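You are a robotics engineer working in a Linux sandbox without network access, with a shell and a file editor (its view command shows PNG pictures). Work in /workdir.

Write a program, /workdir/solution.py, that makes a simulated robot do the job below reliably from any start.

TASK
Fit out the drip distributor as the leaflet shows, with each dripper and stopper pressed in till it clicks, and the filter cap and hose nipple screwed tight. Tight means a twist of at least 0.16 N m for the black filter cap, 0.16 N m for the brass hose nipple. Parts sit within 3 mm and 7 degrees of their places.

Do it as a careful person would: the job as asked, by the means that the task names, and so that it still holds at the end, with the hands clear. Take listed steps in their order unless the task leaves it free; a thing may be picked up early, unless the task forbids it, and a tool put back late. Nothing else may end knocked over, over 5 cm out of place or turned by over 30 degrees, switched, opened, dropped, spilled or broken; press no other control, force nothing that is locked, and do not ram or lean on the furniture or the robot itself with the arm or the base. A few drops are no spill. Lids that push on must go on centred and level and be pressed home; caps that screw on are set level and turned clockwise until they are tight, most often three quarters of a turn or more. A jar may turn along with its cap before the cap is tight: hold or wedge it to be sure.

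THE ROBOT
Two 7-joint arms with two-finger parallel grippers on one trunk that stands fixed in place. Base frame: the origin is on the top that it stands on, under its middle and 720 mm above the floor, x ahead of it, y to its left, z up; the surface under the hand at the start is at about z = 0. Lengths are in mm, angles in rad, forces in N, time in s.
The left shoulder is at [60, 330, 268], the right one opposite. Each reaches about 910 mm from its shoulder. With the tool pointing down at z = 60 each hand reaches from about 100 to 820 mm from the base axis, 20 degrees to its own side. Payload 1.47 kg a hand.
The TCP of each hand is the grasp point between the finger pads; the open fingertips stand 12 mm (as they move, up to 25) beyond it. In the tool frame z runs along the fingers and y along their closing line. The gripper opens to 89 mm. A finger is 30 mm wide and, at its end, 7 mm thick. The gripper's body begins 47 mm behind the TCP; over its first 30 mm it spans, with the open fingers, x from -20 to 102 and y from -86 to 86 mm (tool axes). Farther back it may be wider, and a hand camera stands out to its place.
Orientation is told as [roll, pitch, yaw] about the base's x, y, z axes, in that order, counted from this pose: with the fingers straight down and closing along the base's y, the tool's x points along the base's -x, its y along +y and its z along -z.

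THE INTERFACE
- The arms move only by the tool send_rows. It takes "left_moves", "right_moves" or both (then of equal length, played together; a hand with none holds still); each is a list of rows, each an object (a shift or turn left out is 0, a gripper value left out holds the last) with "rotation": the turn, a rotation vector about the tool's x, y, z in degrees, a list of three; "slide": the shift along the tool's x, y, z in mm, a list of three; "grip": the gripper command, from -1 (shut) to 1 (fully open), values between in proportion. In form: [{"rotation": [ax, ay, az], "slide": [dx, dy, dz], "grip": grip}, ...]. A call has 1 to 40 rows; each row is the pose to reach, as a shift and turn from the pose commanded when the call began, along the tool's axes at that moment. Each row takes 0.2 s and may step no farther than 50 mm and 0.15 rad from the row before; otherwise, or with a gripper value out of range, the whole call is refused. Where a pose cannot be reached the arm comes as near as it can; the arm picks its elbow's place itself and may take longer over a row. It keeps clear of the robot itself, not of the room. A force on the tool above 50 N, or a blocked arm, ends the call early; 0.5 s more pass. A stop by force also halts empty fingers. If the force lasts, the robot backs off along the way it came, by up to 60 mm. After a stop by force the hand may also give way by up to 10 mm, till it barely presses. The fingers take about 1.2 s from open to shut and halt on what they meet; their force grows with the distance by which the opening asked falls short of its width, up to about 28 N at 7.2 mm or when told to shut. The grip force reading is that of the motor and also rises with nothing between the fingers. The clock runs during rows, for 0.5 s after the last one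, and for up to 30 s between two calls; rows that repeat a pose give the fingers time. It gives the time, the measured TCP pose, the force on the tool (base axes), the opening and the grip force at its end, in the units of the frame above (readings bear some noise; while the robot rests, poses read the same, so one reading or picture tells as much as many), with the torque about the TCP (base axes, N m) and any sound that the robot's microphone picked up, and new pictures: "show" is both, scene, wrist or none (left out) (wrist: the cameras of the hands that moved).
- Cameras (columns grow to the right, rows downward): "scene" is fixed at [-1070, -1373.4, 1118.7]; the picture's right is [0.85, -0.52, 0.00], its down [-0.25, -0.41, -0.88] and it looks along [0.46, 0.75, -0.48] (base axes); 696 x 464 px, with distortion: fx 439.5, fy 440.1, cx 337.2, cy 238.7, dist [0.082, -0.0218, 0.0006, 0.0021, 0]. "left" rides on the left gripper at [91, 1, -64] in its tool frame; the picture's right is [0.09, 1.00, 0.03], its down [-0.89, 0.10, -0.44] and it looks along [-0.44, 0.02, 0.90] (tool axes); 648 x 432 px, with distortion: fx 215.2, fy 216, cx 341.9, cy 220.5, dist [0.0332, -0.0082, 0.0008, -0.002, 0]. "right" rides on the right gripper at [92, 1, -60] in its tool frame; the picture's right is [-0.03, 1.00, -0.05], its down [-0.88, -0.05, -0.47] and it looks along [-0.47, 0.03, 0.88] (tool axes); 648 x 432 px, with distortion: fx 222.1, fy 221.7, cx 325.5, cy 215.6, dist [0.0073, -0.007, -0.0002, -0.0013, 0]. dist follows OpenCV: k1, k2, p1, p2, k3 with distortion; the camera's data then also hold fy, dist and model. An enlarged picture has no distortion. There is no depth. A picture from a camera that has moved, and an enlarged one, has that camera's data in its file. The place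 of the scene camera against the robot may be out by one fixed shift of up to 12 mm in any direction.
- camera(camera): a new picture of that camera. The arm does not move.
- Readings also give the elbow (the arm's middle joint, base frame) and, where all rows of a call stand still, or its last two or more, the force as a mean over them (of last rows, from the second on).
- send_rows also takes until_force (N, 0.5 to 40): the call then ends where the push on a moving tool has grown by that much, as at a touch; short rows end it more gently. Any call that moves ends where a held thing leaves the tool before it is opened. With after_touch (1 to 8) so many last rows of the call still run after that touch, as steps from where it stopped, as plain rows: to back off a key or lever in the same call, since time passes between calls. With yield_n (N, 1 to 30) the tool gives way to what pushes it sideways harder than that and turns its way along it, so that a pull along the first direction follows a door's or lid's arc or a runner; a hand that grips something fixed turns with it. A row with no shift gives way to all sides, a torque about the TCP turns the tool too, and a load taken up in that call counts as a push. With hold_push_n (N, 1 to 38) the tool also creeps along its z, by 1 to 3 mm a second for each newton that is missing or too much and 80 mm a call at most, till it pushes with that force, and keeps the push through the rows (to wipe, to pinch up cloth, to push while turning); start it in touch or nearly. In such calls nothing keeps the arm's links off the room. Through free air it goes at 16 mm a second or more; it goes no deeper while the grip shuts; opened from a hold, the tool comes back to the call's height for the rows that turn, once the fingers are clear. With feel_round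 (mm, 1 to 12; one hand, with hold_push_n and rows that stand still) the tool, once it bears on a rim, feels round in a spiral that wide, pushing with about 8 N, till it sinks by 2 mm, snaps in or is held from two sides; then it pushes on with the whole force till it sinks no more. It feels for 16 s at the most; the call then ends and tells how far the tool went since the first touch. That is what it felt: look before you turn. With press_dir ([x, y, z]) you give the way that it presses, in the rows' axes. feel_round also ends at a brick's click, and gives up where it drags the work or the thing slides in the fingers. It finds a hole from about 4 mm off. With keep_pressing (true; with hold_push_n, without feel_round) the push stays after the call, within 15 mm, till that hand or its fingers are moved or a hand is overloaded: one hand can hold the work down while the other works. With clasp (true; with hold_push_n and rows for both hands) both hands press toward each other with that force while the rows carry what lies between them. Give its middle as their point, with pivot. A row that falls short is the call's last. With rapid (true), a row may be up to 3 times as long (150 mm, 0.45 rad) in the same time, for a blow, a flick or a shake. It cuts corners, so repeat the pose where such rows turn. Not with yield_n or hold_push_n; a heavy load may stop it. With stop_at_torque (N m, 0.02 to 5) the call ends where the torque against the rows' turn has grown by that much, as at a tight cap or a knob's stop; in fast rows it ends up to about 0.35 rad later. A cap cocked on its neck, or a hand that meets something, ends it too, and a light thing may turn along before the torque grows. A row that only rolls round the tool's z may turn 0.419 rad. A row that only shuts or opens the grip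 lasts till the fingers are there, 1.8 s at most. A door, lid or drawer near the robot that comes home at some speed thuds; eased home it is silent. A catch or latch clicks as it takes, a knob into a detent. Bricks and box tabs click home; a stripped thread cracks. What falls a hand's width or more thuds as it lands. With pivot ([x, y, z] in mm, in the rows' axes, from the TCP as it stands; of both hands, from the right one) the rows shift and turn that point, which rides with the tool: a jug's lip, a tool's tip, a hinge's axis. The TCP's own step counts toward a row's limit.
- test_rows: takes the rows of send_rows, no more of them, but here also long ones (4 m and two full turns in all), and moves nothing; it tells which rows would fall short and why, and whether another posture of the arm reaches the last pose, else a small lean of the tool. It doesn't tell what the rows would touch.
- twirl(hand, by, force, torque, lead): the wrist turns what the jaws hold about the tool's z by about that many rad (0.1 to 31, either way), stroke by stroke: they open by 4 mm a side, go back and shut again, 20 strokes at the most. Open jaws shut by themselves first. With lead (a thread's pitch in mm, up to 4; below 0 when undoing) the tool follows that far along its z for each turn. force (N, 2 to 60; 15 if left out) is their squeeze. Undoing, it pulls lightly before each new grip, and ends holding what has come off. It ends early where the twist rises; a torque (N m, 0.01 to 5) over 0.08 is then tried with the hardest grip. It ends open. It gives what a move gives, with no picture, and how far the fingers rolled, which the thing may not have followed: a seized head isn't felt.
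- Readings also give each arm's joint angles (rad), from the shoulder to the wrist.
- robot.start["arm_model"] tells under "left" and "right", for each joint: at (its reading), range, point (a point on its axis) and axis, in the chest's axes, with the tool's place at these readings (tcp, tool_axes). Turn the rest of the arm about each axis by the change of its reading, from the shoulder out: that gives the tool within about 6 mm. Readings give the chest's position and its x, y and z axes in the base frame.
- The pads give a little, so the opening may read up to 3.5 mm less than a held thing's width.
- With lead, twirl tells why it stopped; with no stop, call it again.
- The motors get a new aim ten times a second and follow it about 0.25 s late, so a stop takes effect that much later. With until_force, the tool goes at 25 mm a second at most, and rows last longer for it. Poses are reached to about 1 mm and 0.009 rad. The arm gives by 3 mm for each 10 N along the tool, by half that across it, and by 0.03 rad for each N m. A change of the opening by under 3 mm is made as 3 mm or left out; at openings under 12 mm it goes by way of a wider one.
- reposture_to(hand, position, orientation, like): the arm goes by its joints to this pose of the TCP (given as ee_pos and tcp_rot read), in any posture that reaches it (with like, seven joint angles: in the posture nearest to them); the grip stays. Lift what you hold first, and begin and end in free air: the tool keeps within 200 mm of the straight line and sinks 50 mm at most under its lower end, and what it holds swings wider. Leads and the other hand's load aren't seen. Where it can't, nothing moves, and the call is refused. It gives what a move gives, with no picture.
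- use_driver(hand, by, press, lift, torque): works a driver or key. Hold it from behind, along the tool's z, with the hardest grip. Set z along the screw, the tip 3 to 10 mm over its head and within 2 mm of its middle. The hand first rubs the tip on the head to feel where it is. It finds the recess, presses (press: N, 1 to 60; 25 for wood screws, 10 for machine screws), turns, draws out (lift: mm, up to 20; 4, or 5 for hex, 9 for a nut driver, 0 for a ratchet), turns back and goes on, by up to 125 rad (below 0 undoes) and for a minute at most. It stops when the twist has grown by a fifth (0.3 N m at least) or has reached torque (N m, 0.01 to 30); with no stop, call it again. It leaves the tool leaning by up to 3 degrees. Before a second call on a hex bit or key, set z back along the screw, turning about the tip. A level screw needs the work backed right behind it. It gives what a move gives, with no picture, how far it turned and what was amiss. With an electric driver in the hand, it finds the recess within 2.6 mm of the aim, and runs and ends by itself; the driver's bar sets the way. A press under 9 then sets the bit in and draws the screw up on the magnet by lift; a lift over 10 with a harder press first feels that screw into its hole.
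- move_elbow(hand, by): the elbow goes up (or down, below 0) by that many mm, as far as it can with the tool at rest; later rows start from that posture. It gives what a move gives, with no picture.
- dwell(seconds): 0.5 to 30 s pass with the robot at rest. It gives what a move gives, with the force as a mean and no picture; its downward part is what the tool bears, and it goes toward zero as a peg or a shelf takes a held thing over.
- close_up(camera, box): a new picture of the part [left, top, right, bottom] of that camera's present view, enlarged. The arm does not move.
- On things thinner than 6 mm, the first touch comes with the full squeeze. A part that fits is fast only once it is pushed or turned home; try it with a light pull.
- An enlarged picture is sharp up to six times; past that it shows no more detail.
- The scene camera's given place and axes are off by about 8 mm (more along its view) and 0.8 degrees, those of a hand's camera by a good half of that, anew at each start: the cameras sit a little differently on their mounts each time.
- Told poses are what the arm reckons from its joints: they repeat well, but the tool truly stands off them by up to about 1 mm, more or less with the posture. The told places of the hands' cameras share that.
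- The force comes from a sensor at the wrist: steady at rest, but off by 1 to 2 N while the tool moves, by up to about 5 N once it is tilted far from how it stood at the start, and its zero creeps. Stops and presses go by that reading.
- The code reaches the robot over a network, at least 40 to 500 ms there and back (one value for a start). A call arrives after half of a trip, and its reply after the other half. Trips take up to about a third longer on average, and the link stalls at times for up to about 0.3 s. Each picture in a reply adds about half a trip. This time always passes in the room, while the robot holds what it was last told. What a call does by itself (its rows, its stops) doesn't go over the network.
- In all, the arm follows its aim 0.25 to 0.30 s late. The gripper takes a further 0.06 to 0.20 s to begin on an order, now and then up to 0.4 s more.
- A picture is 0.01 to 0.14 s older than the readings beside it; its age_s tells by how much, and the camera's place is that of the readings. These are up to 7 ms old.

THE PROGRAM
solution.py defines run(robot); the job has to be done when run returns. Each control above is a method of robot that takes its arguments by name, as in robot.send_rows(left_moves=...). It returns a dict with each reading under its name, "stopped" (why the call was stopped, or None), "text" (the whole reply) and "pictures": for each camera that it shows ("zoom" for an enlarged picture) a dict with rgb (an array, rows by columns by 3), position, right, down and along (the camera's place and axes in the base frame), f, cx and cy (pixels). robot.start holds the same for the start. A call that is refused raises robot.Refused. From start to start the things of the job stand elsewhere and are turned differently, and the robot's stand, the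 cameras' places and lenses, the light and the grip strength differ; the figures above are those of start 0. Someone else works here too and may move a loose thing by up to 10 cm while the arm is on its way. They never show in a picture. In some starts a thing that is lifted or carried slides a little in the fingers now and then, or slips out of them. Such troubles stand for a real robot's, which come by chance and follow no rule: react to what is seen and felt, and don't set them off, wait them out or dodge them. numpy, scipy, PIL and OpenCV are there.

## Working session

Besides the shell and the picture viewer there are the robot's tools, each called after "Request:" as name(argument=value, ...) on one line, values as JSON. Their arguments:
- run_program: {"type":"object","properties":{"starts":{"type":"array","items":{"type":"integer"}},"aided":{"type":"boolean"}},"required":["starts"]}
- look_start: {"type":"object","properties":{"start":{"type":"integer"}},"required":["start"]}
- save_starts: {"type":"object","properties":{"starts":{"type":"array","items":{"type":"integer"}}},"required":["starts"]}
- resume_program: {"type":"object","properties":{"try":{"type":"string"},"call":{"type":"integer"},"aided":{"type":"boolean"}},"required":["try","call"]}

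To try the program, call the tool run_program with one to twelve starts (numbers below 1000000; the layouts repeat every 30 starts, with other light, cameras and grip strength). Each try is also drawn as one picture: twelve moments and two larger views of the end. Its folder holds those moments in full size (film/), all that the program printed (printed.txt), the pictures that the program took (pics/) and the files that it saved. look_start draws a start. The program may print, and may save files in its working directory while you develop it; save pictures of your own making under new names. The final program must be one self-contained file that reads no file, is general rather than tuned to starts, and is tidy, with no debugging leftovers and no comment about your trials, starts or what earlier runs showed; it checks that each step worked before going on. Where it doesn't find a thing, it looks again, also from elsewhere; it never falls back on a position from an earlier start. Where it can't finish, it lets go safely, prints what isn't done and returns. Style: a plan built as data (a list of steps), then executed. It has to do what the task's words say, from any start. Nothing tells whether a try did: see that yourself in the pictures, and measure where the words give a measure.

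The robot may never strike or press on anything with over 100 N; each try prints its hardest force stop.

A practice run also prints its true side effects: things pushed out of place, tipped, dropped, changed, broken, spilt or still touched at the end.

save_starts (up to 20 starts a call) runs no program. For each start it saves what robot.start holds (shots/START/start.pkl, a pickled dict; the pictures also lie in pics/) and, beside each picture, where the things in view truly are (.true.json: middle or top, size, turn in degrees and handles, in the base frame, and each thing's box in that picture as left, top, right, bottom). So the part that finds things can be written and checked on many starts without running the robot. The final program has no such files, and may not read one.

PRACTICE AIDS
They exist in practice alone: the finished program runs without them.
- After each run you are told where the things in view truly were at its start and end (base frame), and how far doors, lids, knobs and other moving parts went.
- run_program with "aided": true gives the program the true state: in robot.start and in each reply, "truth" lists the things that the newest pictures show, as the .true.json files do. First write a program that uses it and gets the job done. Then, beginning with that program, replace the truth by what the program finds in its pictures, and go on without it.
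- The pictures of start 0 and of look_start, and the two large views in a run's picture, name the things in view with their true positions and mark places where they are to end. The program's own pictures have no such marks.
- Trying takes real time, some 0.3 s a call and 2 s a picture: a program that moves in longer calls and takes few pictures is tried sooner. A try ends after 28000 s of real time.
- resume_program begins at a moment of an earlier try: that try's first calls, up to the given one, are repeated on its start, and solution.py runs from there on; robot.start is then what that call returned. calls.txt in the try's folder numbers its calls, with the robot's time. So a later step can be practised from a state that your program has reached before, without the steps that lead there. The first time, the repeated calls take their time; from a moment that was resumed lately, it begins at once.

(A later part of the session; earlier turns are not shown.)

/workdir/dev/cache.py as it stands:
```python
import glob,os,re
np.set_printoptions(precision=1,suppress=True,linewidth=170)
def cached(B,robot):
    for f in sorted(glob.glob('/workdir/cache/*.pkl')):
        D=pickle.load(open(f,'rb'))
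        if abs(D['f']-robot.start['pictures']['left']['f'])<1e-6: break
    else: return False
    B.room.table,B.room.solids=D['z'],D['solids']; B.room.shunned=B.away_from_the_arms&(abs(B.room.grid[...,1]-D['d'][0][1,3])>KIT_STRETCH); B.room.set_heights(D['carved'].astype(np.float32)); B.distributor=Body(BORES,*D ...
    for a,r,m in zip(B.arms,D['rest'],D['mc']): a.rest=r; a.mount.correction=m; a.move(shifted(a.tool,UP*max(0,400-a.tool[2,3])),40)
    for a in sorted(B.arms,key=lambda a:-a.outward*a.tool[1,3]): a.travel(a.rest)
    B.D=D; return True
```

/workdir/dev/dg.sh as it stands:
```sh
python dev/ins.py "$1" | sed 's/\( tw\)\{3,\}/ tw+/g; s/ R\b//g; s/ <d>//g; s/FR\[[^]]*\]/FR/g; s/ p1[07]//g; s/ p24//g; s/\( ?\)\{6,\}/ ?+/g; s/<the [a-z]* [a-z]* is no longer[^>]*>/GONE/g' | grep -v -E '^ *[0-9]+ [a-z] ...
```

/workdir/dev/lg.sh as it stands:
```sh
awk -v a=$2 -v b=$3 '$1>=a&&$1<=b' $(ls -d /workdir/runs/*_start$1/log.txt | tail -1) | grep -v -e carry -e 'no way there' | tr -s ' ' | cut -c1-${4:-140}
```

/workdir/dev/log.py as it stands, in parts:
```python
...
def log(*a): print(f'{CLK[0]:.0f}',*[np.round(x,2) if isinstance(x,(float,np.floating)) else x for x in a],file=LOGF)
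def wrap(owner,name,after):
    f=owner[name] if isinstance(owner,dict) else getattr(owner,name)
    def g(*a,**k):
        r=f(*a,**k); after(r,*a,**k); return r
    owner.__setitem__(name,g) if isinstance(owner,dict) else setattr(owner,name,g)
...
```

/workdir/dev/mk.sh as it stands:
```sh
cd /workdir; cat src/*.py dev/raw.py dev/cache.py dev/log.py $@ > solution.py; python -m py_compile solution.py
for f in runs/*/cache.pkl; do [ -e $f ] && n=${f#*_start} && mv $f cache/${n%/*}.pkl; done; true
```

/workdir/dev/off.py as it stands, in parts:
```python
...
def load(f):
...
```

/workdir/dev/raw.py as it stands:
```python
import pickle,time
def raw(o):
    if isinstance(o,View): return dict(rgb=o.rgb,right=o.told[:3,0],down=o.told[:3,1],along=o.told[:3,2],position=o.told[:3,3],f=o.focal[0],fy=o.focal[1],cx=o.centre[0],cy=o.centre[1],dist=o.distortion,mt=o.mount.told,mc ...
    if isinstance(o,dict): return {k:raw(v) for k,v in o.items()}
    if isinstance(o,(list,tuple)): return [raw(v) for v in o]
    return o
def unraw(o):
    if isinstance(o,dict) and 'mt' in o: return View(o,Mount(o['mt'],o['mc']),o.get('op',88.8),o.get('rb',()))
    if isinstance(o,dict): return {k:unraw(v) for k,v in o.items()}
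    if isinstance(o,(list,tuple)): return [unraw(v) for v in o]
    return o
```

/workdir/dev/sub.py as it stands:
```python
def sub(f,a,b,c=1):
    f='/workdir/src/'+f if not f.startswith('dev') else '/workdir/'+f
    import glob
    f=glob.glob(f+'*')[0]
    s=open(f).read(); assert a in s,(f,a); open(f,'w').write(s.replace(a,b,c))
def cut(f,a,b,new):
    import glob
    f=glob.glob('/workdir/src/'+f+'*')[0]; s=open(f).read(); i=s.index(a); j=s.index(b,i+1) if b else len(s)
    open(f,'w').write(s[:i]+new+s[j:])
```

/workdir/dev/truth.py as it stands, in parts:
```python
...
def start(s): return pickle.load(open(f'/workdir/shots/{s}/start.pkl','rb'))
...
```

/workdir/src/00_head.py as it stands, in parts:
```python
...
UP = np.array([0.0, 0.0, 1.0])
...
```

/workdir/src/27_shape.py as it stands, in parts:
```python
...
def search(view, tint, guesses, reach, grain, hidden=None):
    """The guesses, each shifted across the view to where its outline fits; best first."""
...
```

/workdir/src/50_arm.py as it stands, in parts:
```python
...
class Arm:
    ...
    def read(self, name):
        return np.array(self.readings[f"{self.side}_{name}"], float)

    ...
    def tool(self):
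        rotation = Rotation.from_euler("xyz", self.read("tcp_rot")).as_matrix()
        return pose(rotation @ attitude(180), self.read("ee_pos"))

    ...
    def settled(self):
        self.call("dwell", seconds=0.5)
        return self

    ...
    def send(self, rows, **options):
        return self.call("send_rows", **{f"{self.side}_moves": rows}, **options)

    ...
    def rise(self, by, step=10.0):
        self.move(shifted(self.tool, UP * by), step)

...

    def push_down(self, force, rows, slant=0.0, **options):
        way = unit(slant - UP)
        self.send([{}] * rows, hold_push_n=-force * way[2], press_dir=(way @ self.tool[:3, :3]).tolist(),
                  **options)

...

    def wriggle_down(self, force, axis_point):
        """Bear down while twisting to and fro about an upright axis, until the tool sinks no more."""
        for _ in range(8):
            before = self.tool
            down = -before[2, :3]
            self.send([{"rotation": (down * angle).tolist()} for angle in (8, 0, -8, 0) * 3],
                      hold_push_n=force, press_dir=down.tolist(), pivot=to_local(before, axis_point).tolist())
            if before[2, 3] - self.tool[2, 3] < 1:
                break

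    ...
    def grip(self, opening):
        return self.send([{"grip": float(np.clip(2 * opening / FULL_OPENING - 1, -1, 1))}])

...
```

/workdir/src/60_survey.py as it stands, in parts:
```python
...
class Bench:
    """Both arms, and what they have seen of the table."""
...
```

Request:
run_program(starts=[57,87,104,97,102,120,121,122])

```text
start 57: the program ran to its end; ended at 1863 s after 1024 calls; force stops 0; side effects: none; picture: runs/044_start57/film.png
truly, at the start (base frame, mm): mesh filter middle [198.0, 301.0, 26.0], turned 116.0 degrees; green dripper middle [136.0, 206.0, 8.0], turned 175.0 degrees; white stopper middle [392.0, 99.0, 5.0], turned 84.0 degrees; red dripper middle [72.0, 177.0, 8.0], turned -113.0 degrees; blue dripper middle [186.0, 44.0, 8.0], turned -139.0 degrees; white stopper middle [132.0, 148.0, 5.0], turned 144.0 degrees; red dripper middle [442.0, 136.0, 10.0], turned 1.0 degrees; blue dripper middle [345.0, 167.0, 17.0], turned 57.0 degrees; black filter cap middle [178.0, 556.0, 17.0], turned -140.0 degrees; brass hose nipple middle [390.0, 401.0, 10.0], turned 10.0 degrees; pump piston leaflet middle [510.0, -149.0, 136.0], turned -97.0 degrees; red valve disc middle [315.0, -21.0, 2.0], turned -93.0 degrees; brass spreader middle [255.0, 27.0, 8.0], turned -115.0 degrees; pressing plate middle [359.0, 716.0, 45.0], turned -88.0 degrees; black piston nut middle [317.0, -188.0, 5.0], turned -126.0 degrees; steel hoop middle [501.0, 707.0, 4.0], turned -65.0 degrees
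truly, at the end (base frame, mm): red dripper middle [270.0, 278.0, 60.0], turned -40.0 degrees; green dripper middle [325.0, 321.0, 60.0], turned -78.0 degrees; white stopper middle [319.0, 272.0, 55.0], turned -15.0 degrees; red dripper middle [313.0, 223.0, 60.0], turned -116.0 degrees; blue dripper middle [265.0, 229.0, 60.0], turned -154.0 degrees; white stopper middle [276.0, 326.0, 55.0], turned -12.0 degrees; red dripper middle [331.0, 369.0, 60.0], turned -12.0 degrees; blue dripper middle [282.0, 375.0, 60.0], turned -108.0 degrees; black filter cap middle [330.0, 437.0, 71.0], turned -49.0 degrees; brass hose nipple middle [285.0, 478.0, 60.0], turned 21.0 degrees; wire guard middle [446.0, -486.0, 48.0], turned 173.0 degrees; short wall middle [450.0, -458.0, 48.0], turned 173.0 degrees
The drip distributor is fitted out.

start 87: the program ran to its end; ended at 1543 s after 1054 calls; force stops 1, the hardest at 55 N; side effects: none; picture: runs/044_start87/film.png
truly, at the start (base frame, mm): mesh filter middle [198.0, 301.0, 26.0], turned 116.0 degrees; green dripper middle [136.0, 206.0, 8.0], turned 175.0 degrees; white stopper middle [392.0, 99.0, 5.0], turned 84.0 degrees; red dripper middle [72.0, 177.0, 8.0], turned -113.0 degrees; blue dripper middle [186.0, 44.0, 8.0], turned -139.0 degrees; red dripper middle [442.0, 136.0, 10.0], turned 1.0 degrees; blue dripper middle [345.0, 167.0, 17.0], turned 57.0 degrees; black filter cap middle [178.0, 556.0, 17.0], turned -140.0 degrees; brass hose nipple middle [390.0, 401.0, 10.0], turned 10.0 degrees; pressing plate middle [359.0, 716.0, 45.0], turned -88.0 degrees; steel hoop middle [501.0, 707.0, 4.0], turned -65.0 degrees; pump piston leaflet middle [510.0, -149.0, 136.0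], turned -97.0 degrees; drip distributor leaflet middle [614.0, 305.0, 136.0], turned -93.0 degrees; red valve disc middle [315.0, -21.0, 2.0], turned -93.0 degrees; brass spreader middle [255.0, 27.0, 8.0], turned -115.0 degrees; black piston nut middle [317.0, -188.0, 5.0], turned -126.0 degrees
truly, at the end (base frame, mm): red dripper middle [270.0, 278.0, 60.0], turned -115.0 degrees; green dripper middle [325.0, 321.0, 60.0], turned -78.0 degrees; white stopper middle [319.0, 272.0, 55.0], turned -102.0 degrees; red dripper middle [313.0, 223.0, 60.0], turned 144.0 degrees; blue dripper middle [265.0, 229.0, 60.0], turned -149.0 degrees; white stopper middle [276.0, 326.0, 55.0], turned -25.0 degrees; red dripper middle [331.0, 369.0, 60.0], turned -11.0 degrees; blue dripper middle [282.0, 375.0, 60.0], turned -106.0 degrees; black filter cap middle [330.0, 437.0, 71.0], turned -41.0 degrees; brass hose nipple middle [285.0, 478.0, 60.0], turned 27.0 degrees; wire guard middle [446.0, -486.0, 48.0], turned 173.0 degrees; short wall middle [450.0, -458.0, 48.0], turned 173.0 degrees
The drip distributor is fitted out.

start 104: the program ran to its end; ended at 1539 s after 1059 calls; force stops 0; side effects: none; picture: runs/044_start104/film.png
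truly, at the start (base frame, mm): mesh filter middle [428.0, 64.0, 24.0], turned -53.0 degrees; red dripper middle [438.0, -390.0, 7.0], turned -131.0 degrees; green dripper middle [247.0, -360.0, 7.0], turned -162.0 degrees; white stopper middle [162.0, -478.0, 5.0], turned -120.0 degrees; red dripper middle [246.0, -531.0, 7.0], turned -95.0 degrees; blue dripper middle [66.0, -417.0, 7.0], turned 22.0 degrees; white stopper middle [95.0, -500.0, 5.0], turned -118.0 degrees; red dripper middle [314.0, -362.0, 7.0], turned 10.0 degrees; blue dripper middle [340.0, -554.0, 7.0], turned -162.0 degrees; black filter cap middle [145.0, 37.0, 16.0], turned 165.0 degrees; brass hose nipple middle [152.0, -187.0, 9.0], turned -150.0 degrees; drip distributor leaflet middle [579.0, -148.0, 124.0], turned -90.0 degrees; black piston nut middle [243.0, -686.0, 5.0], turned -43.0 degrees; brass spreader middle [168.0, -564.0, 8.0], turned -65.0 degrees; split leather middle [208.0, -882.0, 3.0], turned -113.0 degrees; new leather middle [264.0, -803.0, 3.0], turned -98.0 degrees
truly, at the end (base frame, mm): mesh filter middle [264.0, -105.0, 52.0], turned -56.0 degrees; red dripper middle [269.0, -168.0, 56.0], turned 33.0 degrees; green dripper middle [268.0, -214.0, 56.0], turned 4.0 degrees; white stopper middle [266.0, -261.0, 51.0], turned 5.0 degrees; red dripper middle [220.0, -259.0, 56.0], turned -15.0 degrees; white stopper middle [221.0, -213.0, 51.0], turned 175.0 degrees; red dripper middle [264.0, -307.0, 56.0], turned -48.0 degrees; blue dripper middle [218.0, -305.0, 56.0], turned 33.0 degrees; black filter cap middle [264.0, -105.0, 66.0], turned -75.0 degrees; brass hose nipple middle [219.0, -70.0, 56.0], turned -173.0 degrees; berry press pan middle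 [284.0, 470.0, 89.0], turned -92.0 degrees
The drip distributor is fitted out.

start 97: the program ran to its end; ended at 1909 s after 1297 calls; force stops 0; side effects: none; picture: runs/044_start97/film.png
truly, at the start (base frame, mm): mesh filter middle [249.0, 170.0, 25.0], turned -21.0 degrees; red dripper middle [380.0, -94.0, 8.0], turned 45.0 degrees; green dripper middle [303.0, -254.0, 9.0], turned 126.0 degrees; white stopper middle [234.0, -75.0, 7.0], turned -15.0 degrees; red dripper middle [130.0, -77.0, 9.0], turned 97.0 degrees; blue dripper middle [314.0, -175.0, 9.0], turned -20.0 degrees; white stopper middle [215.0, -207.0, 7.0], turned 150.0 degrees; red dripper middle [10.0, -183.0, 9.0], turned 76.0 degrees; blue dripper middle [334.0, -92.0, 9.0], turned -80.0 degrees; black filter cap middle [28.0, 197.0, 17.0], turned 35.0 degrees; brass hose nipple middle [302.0, 273.0, 11.0], turned -60.0 degrees; drip distributor leaflet middle [548.0, 181.0, 129.0], turned -90.0 degrees; pump piston leaflet middle [458.0, -355.0, 129.0], turned -86.0 degrees; red valve disc middle [266.0, -331.0, 4.0], turned -58.0 degrees; brass spreader middle [155.0, -228.0, 9.0], turned -119.0 degrees; black piston nut middle [228.0, -391.0, 6.0], turned -100.0 degrees
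truly, at the end (base frame, mm): red dripper middle [184.0, 119.0, 56.0], turned -12.0 degrees; green dripper middle [187.0, 74.0, 56.0], turned 4.0 degrees; white stopper middle [143.0, 71.0, 52.0], turned -13.0 degrees; red dripper middle [193.0, -15.0, 56.0], turned 89.0 degrees; white stopper middle [190.0, 30.0, 52.0], turned 16.0 degrees; red dripper middle [146.0, 27.0, 56.0], turned 79.0 degrees; blue dripper middle [149.0, -18.0, 56.0], turned 172.0 degrees; black filter cap middle [172.0, 180.0, 66.0], turned 0.0 degrees; brass hose nipple middle [125.0, 209.0, 56.0], turned -37.0 degrees
The drip distributor is fitted out.

start 102: the program ran to its end; ended at 1635 s after 923 calls; force stops 0; side effects: none; picture: runs/044_start102/film.png
truly, at the start (base frame, mm): mesh filter middle [155.0, -253.0, 23.0], turned 106.0 degrees; red dripper middle [155.0, -486.0, 5.0], turned 84.0 degrees; green dripper middle [64.0, -583.0, 5.0], turned -136.0 degrees; white stopper middle [149.0, -701.0, 3.0], turned -128.0 degrees; red dripper middle [353.0, -631.0, 5.0], turned -41.0 degrees; blue dripper middle [432.0, -682.0, 5.0], turned 158.0 degrees; white stopper middle [107.0, -497.0, 3.0], turned 167.0 degrees; red dripper middle [215.0, -627.0, 5.0], turned 5.0 degrees; blue dripper middle [132.0, -554.0, 5.0], turned -5.0 degrees; black filter cap middle [351.0, -214.0, 15.0], turned -81.0 degrees; brass hose nipple middle [96.0, -112.0, 7.0], turned 40.0 degrees; steel hoop middle [420.0, 62.0, 2.0], turned -104.0 degrees; drip distributor leaflet middle [576.0, -233.0, 124.0], turned -102.0 degrees; brass spreader middle [247.0, -700.0, 4.0], turned -95.0 degrees; pressing plate middle [217.0, 83.0, 42.0], turned -85.0 degrees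; red yoke middle [301.0, 183.0, 2.0], turned -3.0 degrees
truly, at the end (base frame, mm): red dripper middle [258.0, -389.0, 57.0], turned -120.0 degrees; green dripper middle [303.0, -335.0, 57.0], turned 9.0 degrees; white stopper middle [254.0, -340.0, 53.0], turned 138.0 degrees; red dripper middle [312.0, -434.0, 57.0], turned 60.0 degrees; blue dripper middle [250.0, -290.0, 57.0], turned -116.0 degrees; white stopper middle [308.0, -385.0, 53.0], turned 79.0 degrees; red dripper middle [299.0, -286.0, 57.0], turned -62.0 degrees; blue dripper middle [262.0, -439.0, 57.0], turned -135.0 degrees; black filter cap middle [285.0, -219.0, 69.0], turned -50.0 degrees; berry press pan middle [233.0, 347.0, 85.0], turned -85.0 degrees
The drip distributor is fitted out.

start 120: the program ran to its end; ended at 1668 s after 1028 calls; force stops 0; side effects: none; picture: runs/044_start120/film.png
truly, at the start (base frame, mm): red dripper middle [232.0, -726.0, 10.0], turned 132.0 degrees; green dripper middle [390.0, -518.0, 10.0], turned -103.0 degrees; white stopper middle [118.0, -653.0, 8.0], turned -164.0 degrees; red dripper middle [62.0, -598.0, 10.0], turned 45.0 degrees; blue dripper middle [406.0, -671.0, 10.0], turned -113.0 degrees; white stopper middle [463.0, -687.0, 8.0], turned -175.0 degrees; red dripper middle [192.0, -650.0, 12.0], turned -96.0 degrees; blue dripper middle [259.0, -545.0, 12.0], turned 175.0 degrees; black filter cap middle [164.0, -419.0, 20.0], turned 86.0 degrees; brass hose nipple middle [183.0, -299.0, 12.0], turned -159.0 degrees; steel hoop middle [417.0, 14.0, 8.0], turned -38.0 degrees; pressing plate middle [245.0, -13.0, 48.0], turned -111.0 degrees; red yoke middle [303.0, 139.0, 8.0], turned 4.0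 degrees; brass spreader middle [327.0, -708.0, 10.0], turned -65.0 degrees; drip distributor leaflet middle [524.0, -376.0, 127.0], turned -82.0 degrees
truly, at the end (base frame, mm): red dripper middle [283.0, -439.0, 60.0], turned -85.0 degrees; green dripper middle [325.0, -386.0, 60.0], turned -33.0 degrees; white stopper middle [330.0, -433.0, 56.0], turned -89.0 degrees; red dripper middle [336.0, -480.0, 60.0], turned -151.0 degrees; blue dripper middle [289.0, -486.0, 60.0], turned -138.0 degrees; white stopper middle [278.0, -392.0, 56.0], turned -87.0 degrees; red dripper middle [319.0, -339.0, 60.0], turned -48.0 degrees; blue dripper middle [272.0, -345.0, 60.0], turned -117.0 degrees; black filter cap middle [304.0, -276.0, 71.0], turned 152.0 degrees; brass hose nipple middle [253.0, -247.0, 60.0], turned 12.0 degrees
The drip distributor is fitted out.

start 121: the program ran to its end; ended at 999 s after 610 calls; force stops 0; side effects: none; picture: runs/044_start121/film.png
truly, at the start (base frame, mm): mesh filter middle [382.0, 399.0, 20.0], turned -13.0 degrees; red dripper middle [337.0, 148.0, 3.0], turned -39.0 degrees; green dripper middle [431.0, 221.0, 3.0], turned 143.0 degrees; white stopper middle [491.0, 269.0, 1.0], turned 131.0 degrees; blue dripper middle [143.0, 264.0, 5.0], turned 103.0 degrees; white stopper middle [193.0, 272.0, 1.0], turned 174.0 degrees; red dripper middle [402.0, 107.0, 3.0], turned -89.0 degrees; blue dripper middle [435.0, 275.0, 3.0], turned -96.0 degrees; black filter cap middle [240.0, 804.0, 12.0], turned 22.0 degrees; brass hose nipple middle [418.0, 562.0, 5.0], turned 112.0 degrees; pump piston leaflet middle [527.0, -41.0, 129.0], turned -97.0 degrees; red valve disc middle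 [361.0, 32.0, -2.0], turned -150.0 degrees; black piston nut middle [328.0, -109.0, 0.0], turned -138.0 degrees; drip distributor leaflet middle [685.0, 425.0, 129.0], turned -99.0 degrees; new leather middle [329.0, -222.0, -1.0], turned -153.0 degrees; brass spreader middle [168.0, 98.0, 2.0], turned -157.0 degrees
truly, at the end (base frame, mm): mesh filter middle [382.0, 399.0, 20.0], turned -13.0 degrees; red dripper middle [337.0, 148.0, 3.0], turned -39.0 degrees; green dripper middle [431.0, 221.0, 3.0], turned 143.0 degrees; white stopper middle [491.0, 269.0, 1.0], turned 131.0 degrees; blue dripper middle [143.0, 264.0, 5.0], turned 103.0 degrees; white stopper middle [193.0, 272.0, 1.0], turned 174.0 degrees; red dripper middle [402.0, 107.0, 3.0], turned -89.0 degrees; blue dripper middle [435.0, 275.0, 3.0], turned -96.0 degrees; black filter cap middle [240.0, 804.0, 12.0], turned 22.0 degrees; brass hose nipple middle [492.0, 610.0, 5.0], turned 86.0 degrees; wire guard middle [464.0, -378.0, 44.0], turned 173.0 degrees
Stopped: the hose nipple could not be brought to its seat. Not done: hose nipple at the inlet, mesh filter at the well, filter cap at the well, red dripper at the back port 1, red dripper at the front port 3, red dripper at the back port 4, blue dripper at the front port 1, blue dripper at the front port 4, green dripper at the back port 2, white stopper at the front port 2, white stopper at the back port 3.

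start 122: the program ran to its end; ended at 1436 s after 983 calls; force stops 0; side effects: none; picture: runs/044_start122/film.png
truly, at the start (base frame, mm): mesh filter middle [449.0, 392.0, 24.0], turned -163.0 degrees; red dripper middle [504.0, 170.0, 7.0], turned 26.0 degrees; green dripper middle [57.0, 198.0, 7.0], turned -27.0 degrees; white stopper middle [327.0, 205.0, 5.0], turned -58.0 degrees; red dripper middle [61.0, 125.0, 7.0], turned 171.0 degrees; blue dripper middle [377.0, 165.0, 7.0], turned -162.0 degrees; white stopper middle [429.0, 203.0, 5.0], turned 127.0 degrees; red dripper middle [381.0, 212.0, 7.0], turned 41.0 degrees; blue dripper middle [190.0, 214.0, 7.0], turned 103.0 degrees; black filter cap middle [136.0, 587.0, 16.0], turned -69.0 degrees; brass hose nipple middle [400.0, 455.0, 9.0], turned -15.0 degrees; pump piston leaflet middle [519.0, -93.0, 130.0], turned -92.0 degrees; red valve disc middle [355.0, 30.0, 2.0], turned -57.0 degrees; black piston nut middle [374.0, -125.0, 5.0], turned -133.0 degrees; drip distributor leaflet middle [624.0, 508.0, 130.0], turned -86.0 degrees; new leather middle [364.0, -196.0, 3.0], turned -58.0 degrees
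truly, at the end (base frame, mm): red dripper middle [292.0, 405.0, 55.0], turned -101.0 degrees; green dripper middle [291.0, 359.0, 55.0], turned -154.0 degrees; white stopper middle [245.0, 361.0, 51.0], turned -11.0 degrees; red dripper middle [288.0, 268.0, 55.0], turned -45.0 degrees; blue dripper middle [246.0, 406.0, 55.0], turned -70.0 degrees; white stopper middle [289.0, 314.0, 51.0], turned 4.0 degrees; red dripper middle [244.0, 315.0, 55.0], turned -10.0 degrees; blue dripper middle [243.0, 270.0, 55.0], turned -75.0 degrees; black filter cap middle [286.0, 467.0, 66.0], turned -19.0 degrees; brass hose nipple middle [241.0, 501.0, 55.0], turned -39.0 degrees; wire guard middle [486.0, -435.0, 48.0], turned 178.0 degrees; short wall middle [487.0, -407.0, 48.0], turned 178.0 degrees
The drip distributor is fitted out.
```

```bash
cd /workdir && sh dev/mk.sh; sh dev/dg.sh '044*' 500; grep -h -B6 -A4 'STOP.*force' runs/044_start87/log.txt | grep -v -e carry -e 'no way' | cut -c1-220; sh dev/lg.sh 121 100 400 150 | head -40
```

```text
044_start102
 1256 white stopper |r r-90 STOP <the right hand was stopped: stopped in r> ? ? |r r-120 laid |r d-30 t4.6 snap
 1460 white stopper |r r-90 laid |l d-30 t4.6 H1.97 p15 snap p27
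 1635 END 303 MB 139.47
044_start104
 535 red dripper |r r-90 laid |l d-30 t10.4 <the red dripper did not go into its seat> t5.2 snap
 724 red dripper |r r110 skew72 laid |l r120 laid |l d65 t11.8 FR snap
 881 blue dripper |r r90 skew-88 B |r r90 skew88 B |r r50 skew72 <the right hand fell short> |r r-30 skew-72 laid |l d-45 t12.5 FR H1.9 p15 p27 p33 snap p38
 1289 white stopper |r r-90 laid |l d-37 t5. H1.92 p15 snap p27
 1441 white stopper |r r-90 skew88 laid |r d-37 t12.2 snap FR
 1539 END 305 MB 181.9
044_start120
 140 hose nipple |r d-37 B |r r120 B |r r-105 B |r r90 B |r r110 skew18 laid |r d-37 t11.5 tw+ H0.13
 846 red dripper |r r90 laid |r d65 t12.2 FR H2.04 snap p15
 969 red dripper |r d65 t13.1 FR H2.44 p15 p27 snap p33
 1063 blue dripper |r s20 |r d-30 t14.9 FR snap
 1284 green dripper |r s20 |r r-120 laid |r d-30 t14.3 FR snap
 1562 white stopper ? ? |r d-37 t14.8 FR snap
 1668 END 302 MB 180.52
044_start121
 11 hose nipple ? ? ? |l d50 GONE |l d-37 GONE ?+ |l d65 STOP <the left hand was stopped: stopped in ro> |l s0 |l d65 GONE |l r90 skew-55 GONE |l r-110 skew-72 
 999 END 276 MB 218.52
044_start122
 596 red dripper |l r-120 laid |r d-30 B t13.3 FR snap
 1062 green dripper |l r135 laid |r d-30 t11.9 snap FR
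 1436 END 303 MB 155.94
044_start57
 242 mesh filter |r d50 <the right hand fell short> t40.7 FR H-0.42
 1612 white stopper ?+ |r r90 skew-88 laid |r d-45 t12.2 FR snap
 1862 END 269 MB 146.56
044_start87
 547 red dripper |r r-135 laid |l d-37 t12.5 FR H1.3 p15 p27 p33 p38 snap STOP p38
 821 red dripper |l r-90 laid |r d65 t12.1 snap FR
 951 blue dripper |l r-90 laid |l d50 laid |l d50 t11.4 FR H1.2 p15 snap p27
 1416 white stopper ? ? |l r90 skew-88 laid |l d-37 t13.5 FR snap
 1543 END 301 MB 158.9
044_start97
 617 filter cap <the left hand fell short> <the left hand fell short> |l d-37 t14.4 FR tw+ H-0.8
 1326 blue dripper |r d-30 GONE ? |l d-45 t5.8 snap
 1742 white stopper ? ? |l r60 laid |r d-37 t4.9 snap
 1909 END 301 MB 171.25
698   height 1.3
701   push 15 {} [331.6 370.1 101.7] [-5.  -0.6 14.6] {}
703   push 27 {} [331.6 370.  101.5] [-9.9 -0.8 28.4] {}
705   push 33 {} [331.5 370.  101.4] [-12.2  -1.   37. ] {}
708   push 38 {} [331.3 370.1 101.2] [-12.1  -3.4  44.3] {}
709   HEARD snap send_rows
709   STOP send_rows stopped in row 3 (left hand): the force on the tool passed its limit at 55 N (the readings are from after the stop); the commanded [-1.2 -0.5  2.5]
709   push 38 {} [330.2 369.7 101.2] [-1.2 -0.5  2.5] {}
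710 STEP red dripper at the front port 3
725 identify red dripper [106.   36.   12.1] [100.5  35.    8.1] h-106 e0 m0.98 #25
725  choose right 9.54 rough phi-110 skew35 play16
110 identify hose nipple [421. 560.6 24.1] None #8
119 identify hose nipple [396. 548. 15.] None #9
134 identify hose nipple [ -8. 932. 15.] None #10
150 identify hose nipple [280. 262. 15.] None #11
160 identify hose nipple [174. 110. 15.] None #12
171 identify hose nipple [422. 222. 15.] None #13
181 identify hose nipple [130. 172. 15.] None #14
191 identify hose nipple [350. 52. 15.] None #15
202 identify hose nipple [182. 94. 15.] None #16
212 identify hose nipple [358. 30. 15.] None #17
270 identify hose nipple [408. 568. 15.] None #18
280 identify hose nipple [416. 556. 15.] [416.8 557. 24.5] h22 e1 m0.95 #19
280 choose left 6.1 direct phi65 skew0 play16
289 hover [-0.7 1.3 -0. ] [ 0. 0. -3.8] m0.38 s0.08 #20
296 STOP send_rows stopped in row 3 (left hand): the held thing left the tool; the commanded pose is now the measured one [-1.1 -0.6 0.7]
296 TROUBLE the left hand was stopped: stopped in row 3 (left hand): the held thing left the tool; the commanded pose is now the measured one
313 identify hose nipple [416.8 557. 24.5] [420.1 560.3 24.3] h26 e2 m0.92 #21
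313 choose left 0.87 shove phi0 skew0 [35. 0. 0.] 90 [391.4 560.3 38.6]
344 identify hose nipple [455.1 560.3 24.3] [447.2 562.3 23.9] h10 e1 m0.89 #22
344 choose left 6.04 direct phi65 skew0 play16
355 hover [-0.3 -0.3 0. ] [ 0. 0. -1.9] m0.60 s0.01 #23
355 TROUBLE the hose nipple is no longer where it was
372 identify hose nipple [447.2 562.3 23.9] [442.9 553. 23.6] h10 e1 m0.89 #24
372 choose left 7.9 rough phi90 skew-55 play16
382 hover [-1.2 -0.3 0. ] [-0. -0. 0.8] m0.58 s0.01 #25
382 TROUBLE the hose nipple is no longer where it was
398 identify hose nipple [442.9 553. 23.6] [442.6 552.4 22.9] h10 e2 m0.85 #26
398 choose left 7.18 rough phi-110 skew-72 play16
```

```bash
cd /workdir && python - <<'E'
import glob,re,numpy as np,pickle,json
np.set_printoptions(precision=2,suppress=True)
print(pickle.load(open('cache/31.pkl','rb'))['f'], [json.load(open(f))['f'] for f in sorted(glob.glob('runs/044_start121/pics/*left.json'))[:1]])
for f in sorted(glob.glob('runs/04[234]*/log.txt')):
    cur=None
    for l in open(f):
        if ' over ' in l: ov=l.split()[2:]
        if 'height' in l: cur=[f[5:17],*ov,'H'+l.split()[-1]]
        m=re.search(r'push (\d+) \{\} \[(.*?)\] \[(.*?)\]',l)
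        if m and cur: F=np.array(m[3].split(),float); cur.append(f'{F[2]:.0f}:({F[0]/F[2]:.2f},{F[1]/F[2]:.2f})')
        if 'snap' in l and cur: cur.append('snap')
        if 'STEP' in l or 'END' in l:
            if cur and len(cur)>5: print(*cur)
            cur=None
E
```

```text
205.9 [249.0]
042_start51/ right 30 0 H2.29 16:(-0.23,0.01) 27:(-0.16,-0.00) snap 34:(-0.19,0.01)
042_start78/ left -165 0 H1.6 14:(-0.18,-0.06) snap 27:(-0.11,-0.13)
043_start54/ left 15 0 H2.24 14:(-0.16,-0.04) snap 29:(-0.19,-0.01)
043_start56/ right -60 0 H1.49 15:(-0.35,0.05) snap 29:(-0.37,0.19)
043_start59/ right 30 0 H2.56 15:(-0.12,0.00) snap 27:(-0.14,-0.15)
043_start59/ right -135 0 H2.36 15:(-0.08,-0.06) snap 30:(-0.10,-0.12)
043_start59/ right 90 0 H2.46 15:(-0.16,-0.01) snap 26:(-0.18,-0.06)
044_start102 right 0 0 H1.97 16:(-0.40,0.02) snap 29:(-0.37,0.13)
044_start104 left -75 0 H1.9 15:(-0.10,0.34) 29:(-0.12,0.39) 39:(-0.12,0.34) snap 46:(-0.09,0.26)
044_start104 right 45 0 H1.92 13:(-0.15,-0.08) snap 26:(-0.16,-0.11)
044_start120 right 120 0 H2.04 snap 15:(-0.15,0.19)
044_start120 right 45 0 H2.44 15:(-0.28,0.11) 29:(-0.31,0.16) snap 36:(-0.33,0.18)
044_start87/ left 45 0 H1.3 15:(-0.34,-0.04) 28:(-0.35,-0.03) 37:(-0.33,-0.03) 44:(-0.27,-0.08) snap 2:(-0.48,-0.20)
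044_start87/ left -15 0 H1.2 15:(-0.03,-0.06) snap 27:(-0.10,-0.09)
```

```bash
cd /workdir && python - <<'E'
import glob,pickle
for f in glob.glob('cache/*.pkl'):
    if pickle.load(open(f,'rb'))['f']==249.0: print(f)
exec(open('dev/sub.py').read())
sub('dev/cache.py',"if abs(D['f']-robot.start['pictures']['left']['f'])<1e-6: break","if 'start' in D and all(D['start']['pictures'][s][k]==robot.start['pictures'][s][k] for s in('left','right') for k in('f','cx')): break")
cut('50','    def push_down','    def wriggle_down','''    def push_down(self, force, rows, aside=np.zeros(3), **options):
        axes = self.tool[:3, :3]
        row = {"slide": (aside @ axes).tolist()}
        self.send([row] * rows, hold_push_n=force, press_dir=(-UP @ axes).tolist(), **options)

    def push_for_click(self, forces):
        """Bear down with growing force until there is a click.

        The arm also gives sideways under load, so each push steps aside to undo the side force."""
        aside = np.zeros(3)
        for force in forces:
            if not self.clicked:
                self.push_down(force, 8, aside)
                aside[:2] = np.clip(0.25 * self.read("contact_force")[:2], -2.5, 2.5)

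''')
E
cat > dev/tpush.py <<'E'
def run(robot):
    B=Bench(robot); a=min(B.arms,key=lambda a:a.tool[2,3])
    for f in (15,22,28,33,38,38): pass
    wrap(Arm,'push_down',lambda r,a,f,n,*s,**k:print(f,a.tool[:3,3],a.read('contact_force'),a.heard))
    a.push_for_click(FORCES if a.opening>5 else (15,22,28,33,38,38))
    a.settled(); print(a.tool[:3,3],a.read('contact_force'))
    if a.opening>5: a.grip(a.opening+8); print(a.tool[:3,3],a.read('contact_force'),a.heard)
    a.rise(50)
FORCES=(10,17,24,24)
E
sh dev/mk.sh dev/tpush.py; awk '$2>=696 && $2<=702' runs/044_start87/calls.txt; sh dev/lg.sh 87 665 700; grep -B14 -A1 'height 1.9$' runs/044_start104/log.txt; awk '$2>=670 && $2<=682' runs/044_start87/calls.txt
```

```text
cache/79.pkl
442 696.5 s send_rows
443 698.5 s send_rows
444 700.8 s send_rows
678 push 9 {'feel_round': 4} [350.4 369.5 73.4] [ 0.5 -3.8 4.3] [-0.2, 0.3, 0.1]
680 push 10 {} [350.5 369.5 73.3] [-0.6 -4. 9.6] {}
682 push 17 {} [350.7 369.5 73.1] [-3. -4.6 19.1] {}
684 push 24 {} [350.9 369.3 72.9] [-4.4 -2. 24.6] {}
690 check [-1.6 0.6 -1.1] [ 0. 0.6 -0. ] m0.80 s0.76 #24
694 over left 45 0
698 touch 3 [-0.1 0.2 8.3]
698 height 1.3
973  choose left 4.64 direct phi-45 skew0 play16
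988   hover [ 0.2 -0.1 -0. ] [0.  0.  0.2] m0.97 s1.03 #49
995   took -0.35
995   hand [-0.1  0.5 -0. ] [ 0.4 -0.1 -0.4] m0.97 s0.99 #50
1004   hand [0.4 0.2 0.3] [ 0.3  0.2 -0.3] m0.76 s0.36 #51
1004   seat [-0.3  0.1  1.4] #52
1011   touch 4 [ 0.3 -0.3 12.5]
1014   push 9 {'feel_round': 4} [ 203.3 -161.7   70.4] [-0.2  0.7 -0.1] [-0.4, -0.1, -7.3]
1016   push 10 {} [ 203.3 -161.8   70.1] [-1.   4.8  8.4] {}
1018   push 17 {} [ 203.2 -161.4   69.8] [-1.6  7.4 18.8] {}
1020   push 24 {} [ 203.5 -161.4   68.5] [-0.4  6.1 26.5] {}
1027   check [-2.4 -0.1 -1.1] [-0.1  0.5  0.1] m0.74 s0.80 #53
1037   over left -75 0
1041   touch 3 [ 0.3 -0.4  8.9]
1041   height 1.9
1043   push 15 {} [ 224.3 -168.5   97.2] [-1.5  5.1 14.9] {}
428 677.5 s send_rows
429 679.7 s send_rows
430 682.0 s send_rows
```

Request:
resume_program(try="044_start87", call=443)

```text
start 87: the program crashed; ended at 695 s after 0 calls; force stops 0; side effects: dh red is still touched; picture: runs/045_start87/film.png
truly, at the start (base frame, mm): mesh filter middle [198.0, 301.0, 26.0], turned 116.0 degrees; green dripper middle [136.0, 206.0, 8.0], turned 175.0 degrees; white stopper middle [392.0, 99.0, 5.0], turned 84.0 degrees; red dripper middle [72.0, 177.0, 8.0], turned -113.0 degrees; blue dripper middle [186.0, 44.0, 8.0], turned -139.0 degrees; red dripper middle [442.0, 136.0, 10.0], turned 1.0 degrees; blue dripper middle [345.0, 167.0, 17.0], turned 57.0 degrees; black filter cap middle [178.0, 556.0, 17.0], turned -140.0 degrees; brass hose nipple middle [390.0, 401.0, 10.0], turned 10.0 degrees; pressing plate middle [359.0, 716.0, 45.0], turned -88.0 degrees; steel hoop middle [501.0, 707.0, 4.0], turned -65.0 degrees; pump piston leaflet middle [510.0, -149.0, 136.0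], turned -97.0 degrees; drip distributor leaflet middle [614.0, 305.0, 136.0], turned -93.0 degrees; red valve disc middle [315.0, -21.0, 2.0], turned -93.0 degrees; brass spreader middle [255.0, 27.0, 8.0], turned -115.0 degrees; black piston nut middle [317.0, -188.0, 5.0], turned -126.0 degrees
truly, at the end (base frame, mm): red dripper middle [100.0, 35.0, 7.0], turned -16.0 degrees; green dripper middle [136.0, 206.0, 8.0], turned 175.0 degrees; white stopper middle [392.0, 99.0, 5.0], turned 84.0 degrees; red dripper middle [72.0, 177.0, 8.0], turned -113.0 degrees; blue dripper middle [186.0, 44.0, 8.0], turned -139.0 degrees; white stopper middle [132.0, 148.0, 5.0], turned 144.0 degrees; red dripper middle [331.0, 369.0, 60.0], turned -11.0 degrees; blue dripper middle [345.0, 167.0, 17.0], turned 57.0 degrees; black filter cap middle [330.0, 437.0, 71.0], turned -41.0 degrees; brass hose nipple middle [285.0, 478.0, 60.0], turned 27.0 degrees; drip distributor leaflet middle [614.0, 305.0, 136.0], turned -93.0 degrees; pressing plate middle [359.0, 716.0, 45.0], turned -88.0 degrees; brass spreader middle [255.0, 27.0, 8.0], turned -115.0 degrees; steel hoop middle [501.0, 707.0, 4.0], turned -65.0 degrees; red valve disc middle [315.0, -21.0, 2.0], turned -93.0 degrees; wire guard middle [446.0, -486.0, 48.0], turned 173.0 degrees
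Traceback (most recent call last):
  File "solution.py", line 2424, in run
    B=Bench(robot); a=min(B.arms,key=lambda a:a.tool[2,3])
  File "solution.py", line 1478, in __init__
    self.arms = left, right = [Arm(robot, side, readings, self.room) for side in ("left", "right")]
                               ~~~^^^^^^^^^^^^^^^^^^^^^^^^^^^^^^^^^^
  File "solution.py", line 1131, in __init__
    self.lens = View(robot.start["pictures"][side], self.mount)
                     ~~~~~~~~~~~~~~~~~~~~~~~^^^^^^
KeyError: 'left'
```

Request:
resume_program(try="044_start87", call=428)

```text
start 87: the program crashed; ended at 673 s after 0 calls; force stops 0; side effects: dh red is still touched; picture: runs/046_start87/film.png
truly, at the start (base frame, mm): mesh filter middle [198.0, 301.0, 26.0], turned 116.0 degrees; green dripper middle [136.0, 206.0, 8.0], turned 175.0 degrees; white stopper middle [392.0, 99.0, 5.0], turned 84.0 degrees; red dripper middle [72.0, 177.0, 8.0], turned -113.0 degrees; blue dripper middle [186.0, 44.0, 8.0], turned -139.0 degrees; red dripper middle [442.0, 136.0, 10.0], turned 1.0 degrees; blue dripper middle [345.0, 167.0, 17.0], turned 57.0 degrees; black filter cap middle [178.0, 556.0, 17.0], turned -140.0 degrees; brass hose nipple middle [390.0, 401.0, 10.0], turned 10.0 degrees; pressing plate middle [359.0, 716.0, 45.0], turned -88.0 degrees; steel hoop middle [501.0, 707.0, 4.0], turned -65.0 degrees; pump piston leaflet middle [510.0, -149.0, 136.0], turned -97.0 degrees; drip distributor leaflet middle [614.0, 305.0, 136.0], turned -93.0 degrees; red valve disc middle [315.0, -21.0, 2.0], turned -93.0 degrees; brass spreader middle [255.0, 27.0, 8.0], turned -115.0 degrees; black piston nut middle [317.0, -188.0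, 5.0], turned -126.0 degrees
truly, at the end (base frame, mm): red dripper middle [100.0, 35.0, 7.0], turned -16.0 degrees; green dripper middle [136.0, 206.0, 8.0], turned 175.0 degrees; white stopper middle [392.0, 99.0, 5.0], turned 84.0 degrees; red dripper middle [72.0, 177.0, 8.0], turned -113.0 degrees; blue dripper middle [186.0, 44.0, 8.0], turned -139.0 degrees; white stopper middle [132.0, 148.0, 5.0], turned 144.0 degrees; red dripper middle [331.0, 370.0, 61.0], turned -11.0 degrees; blue dripper middle [345.0, 167.0, 17.0], turned 57.0 degrees; black filter cap middle [330.0, 437.0, 71.0], turned -41.0 degrees; brass hose nipple middle [285.0, 478.0, 60.0], turned 27.0 degrees; drip distributor leaflet middle [614.0, 305.0, 136.0], turned -93.0 degrees; pressing plate middle [359.0, 716.0, 45.0], turned -88.0 degrees; brass spreader middle [255.0, 27.0, 8.0], turned -115.0 degrees; steel hoop middle [501.0, 707.0, 4.0], turned -65.0 degrees; red valve disc middle [315.0, -21.0, 2.0], turned -93.0 degrees; wire guard middle [446.0, -486.0, 48.0], turned 173.0 degrees
Traceback (most recent call last):
  File "solution.py", line 2424, in run
    B=Bench(robot); a=min(B.arms,key=lambda a:a.tool[2,3])
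  File "solution.py", line 1478, in __init__
    self.arms = left, right = [Arm(robot, side, readings, self.room) for side in ("left", "right")]
                               ~~~^^^^^^^^^^^^^^^^^^^^^^^^^^^^^^^^^^
  File "solution.py", line 1131, in __init__
    self.lens = View(robot.start["pictures"][side], self.mount)
                     ~~~~~~~~~~~~~~~~~~~~~~~^^^^^^
KeyError: 'left'
```

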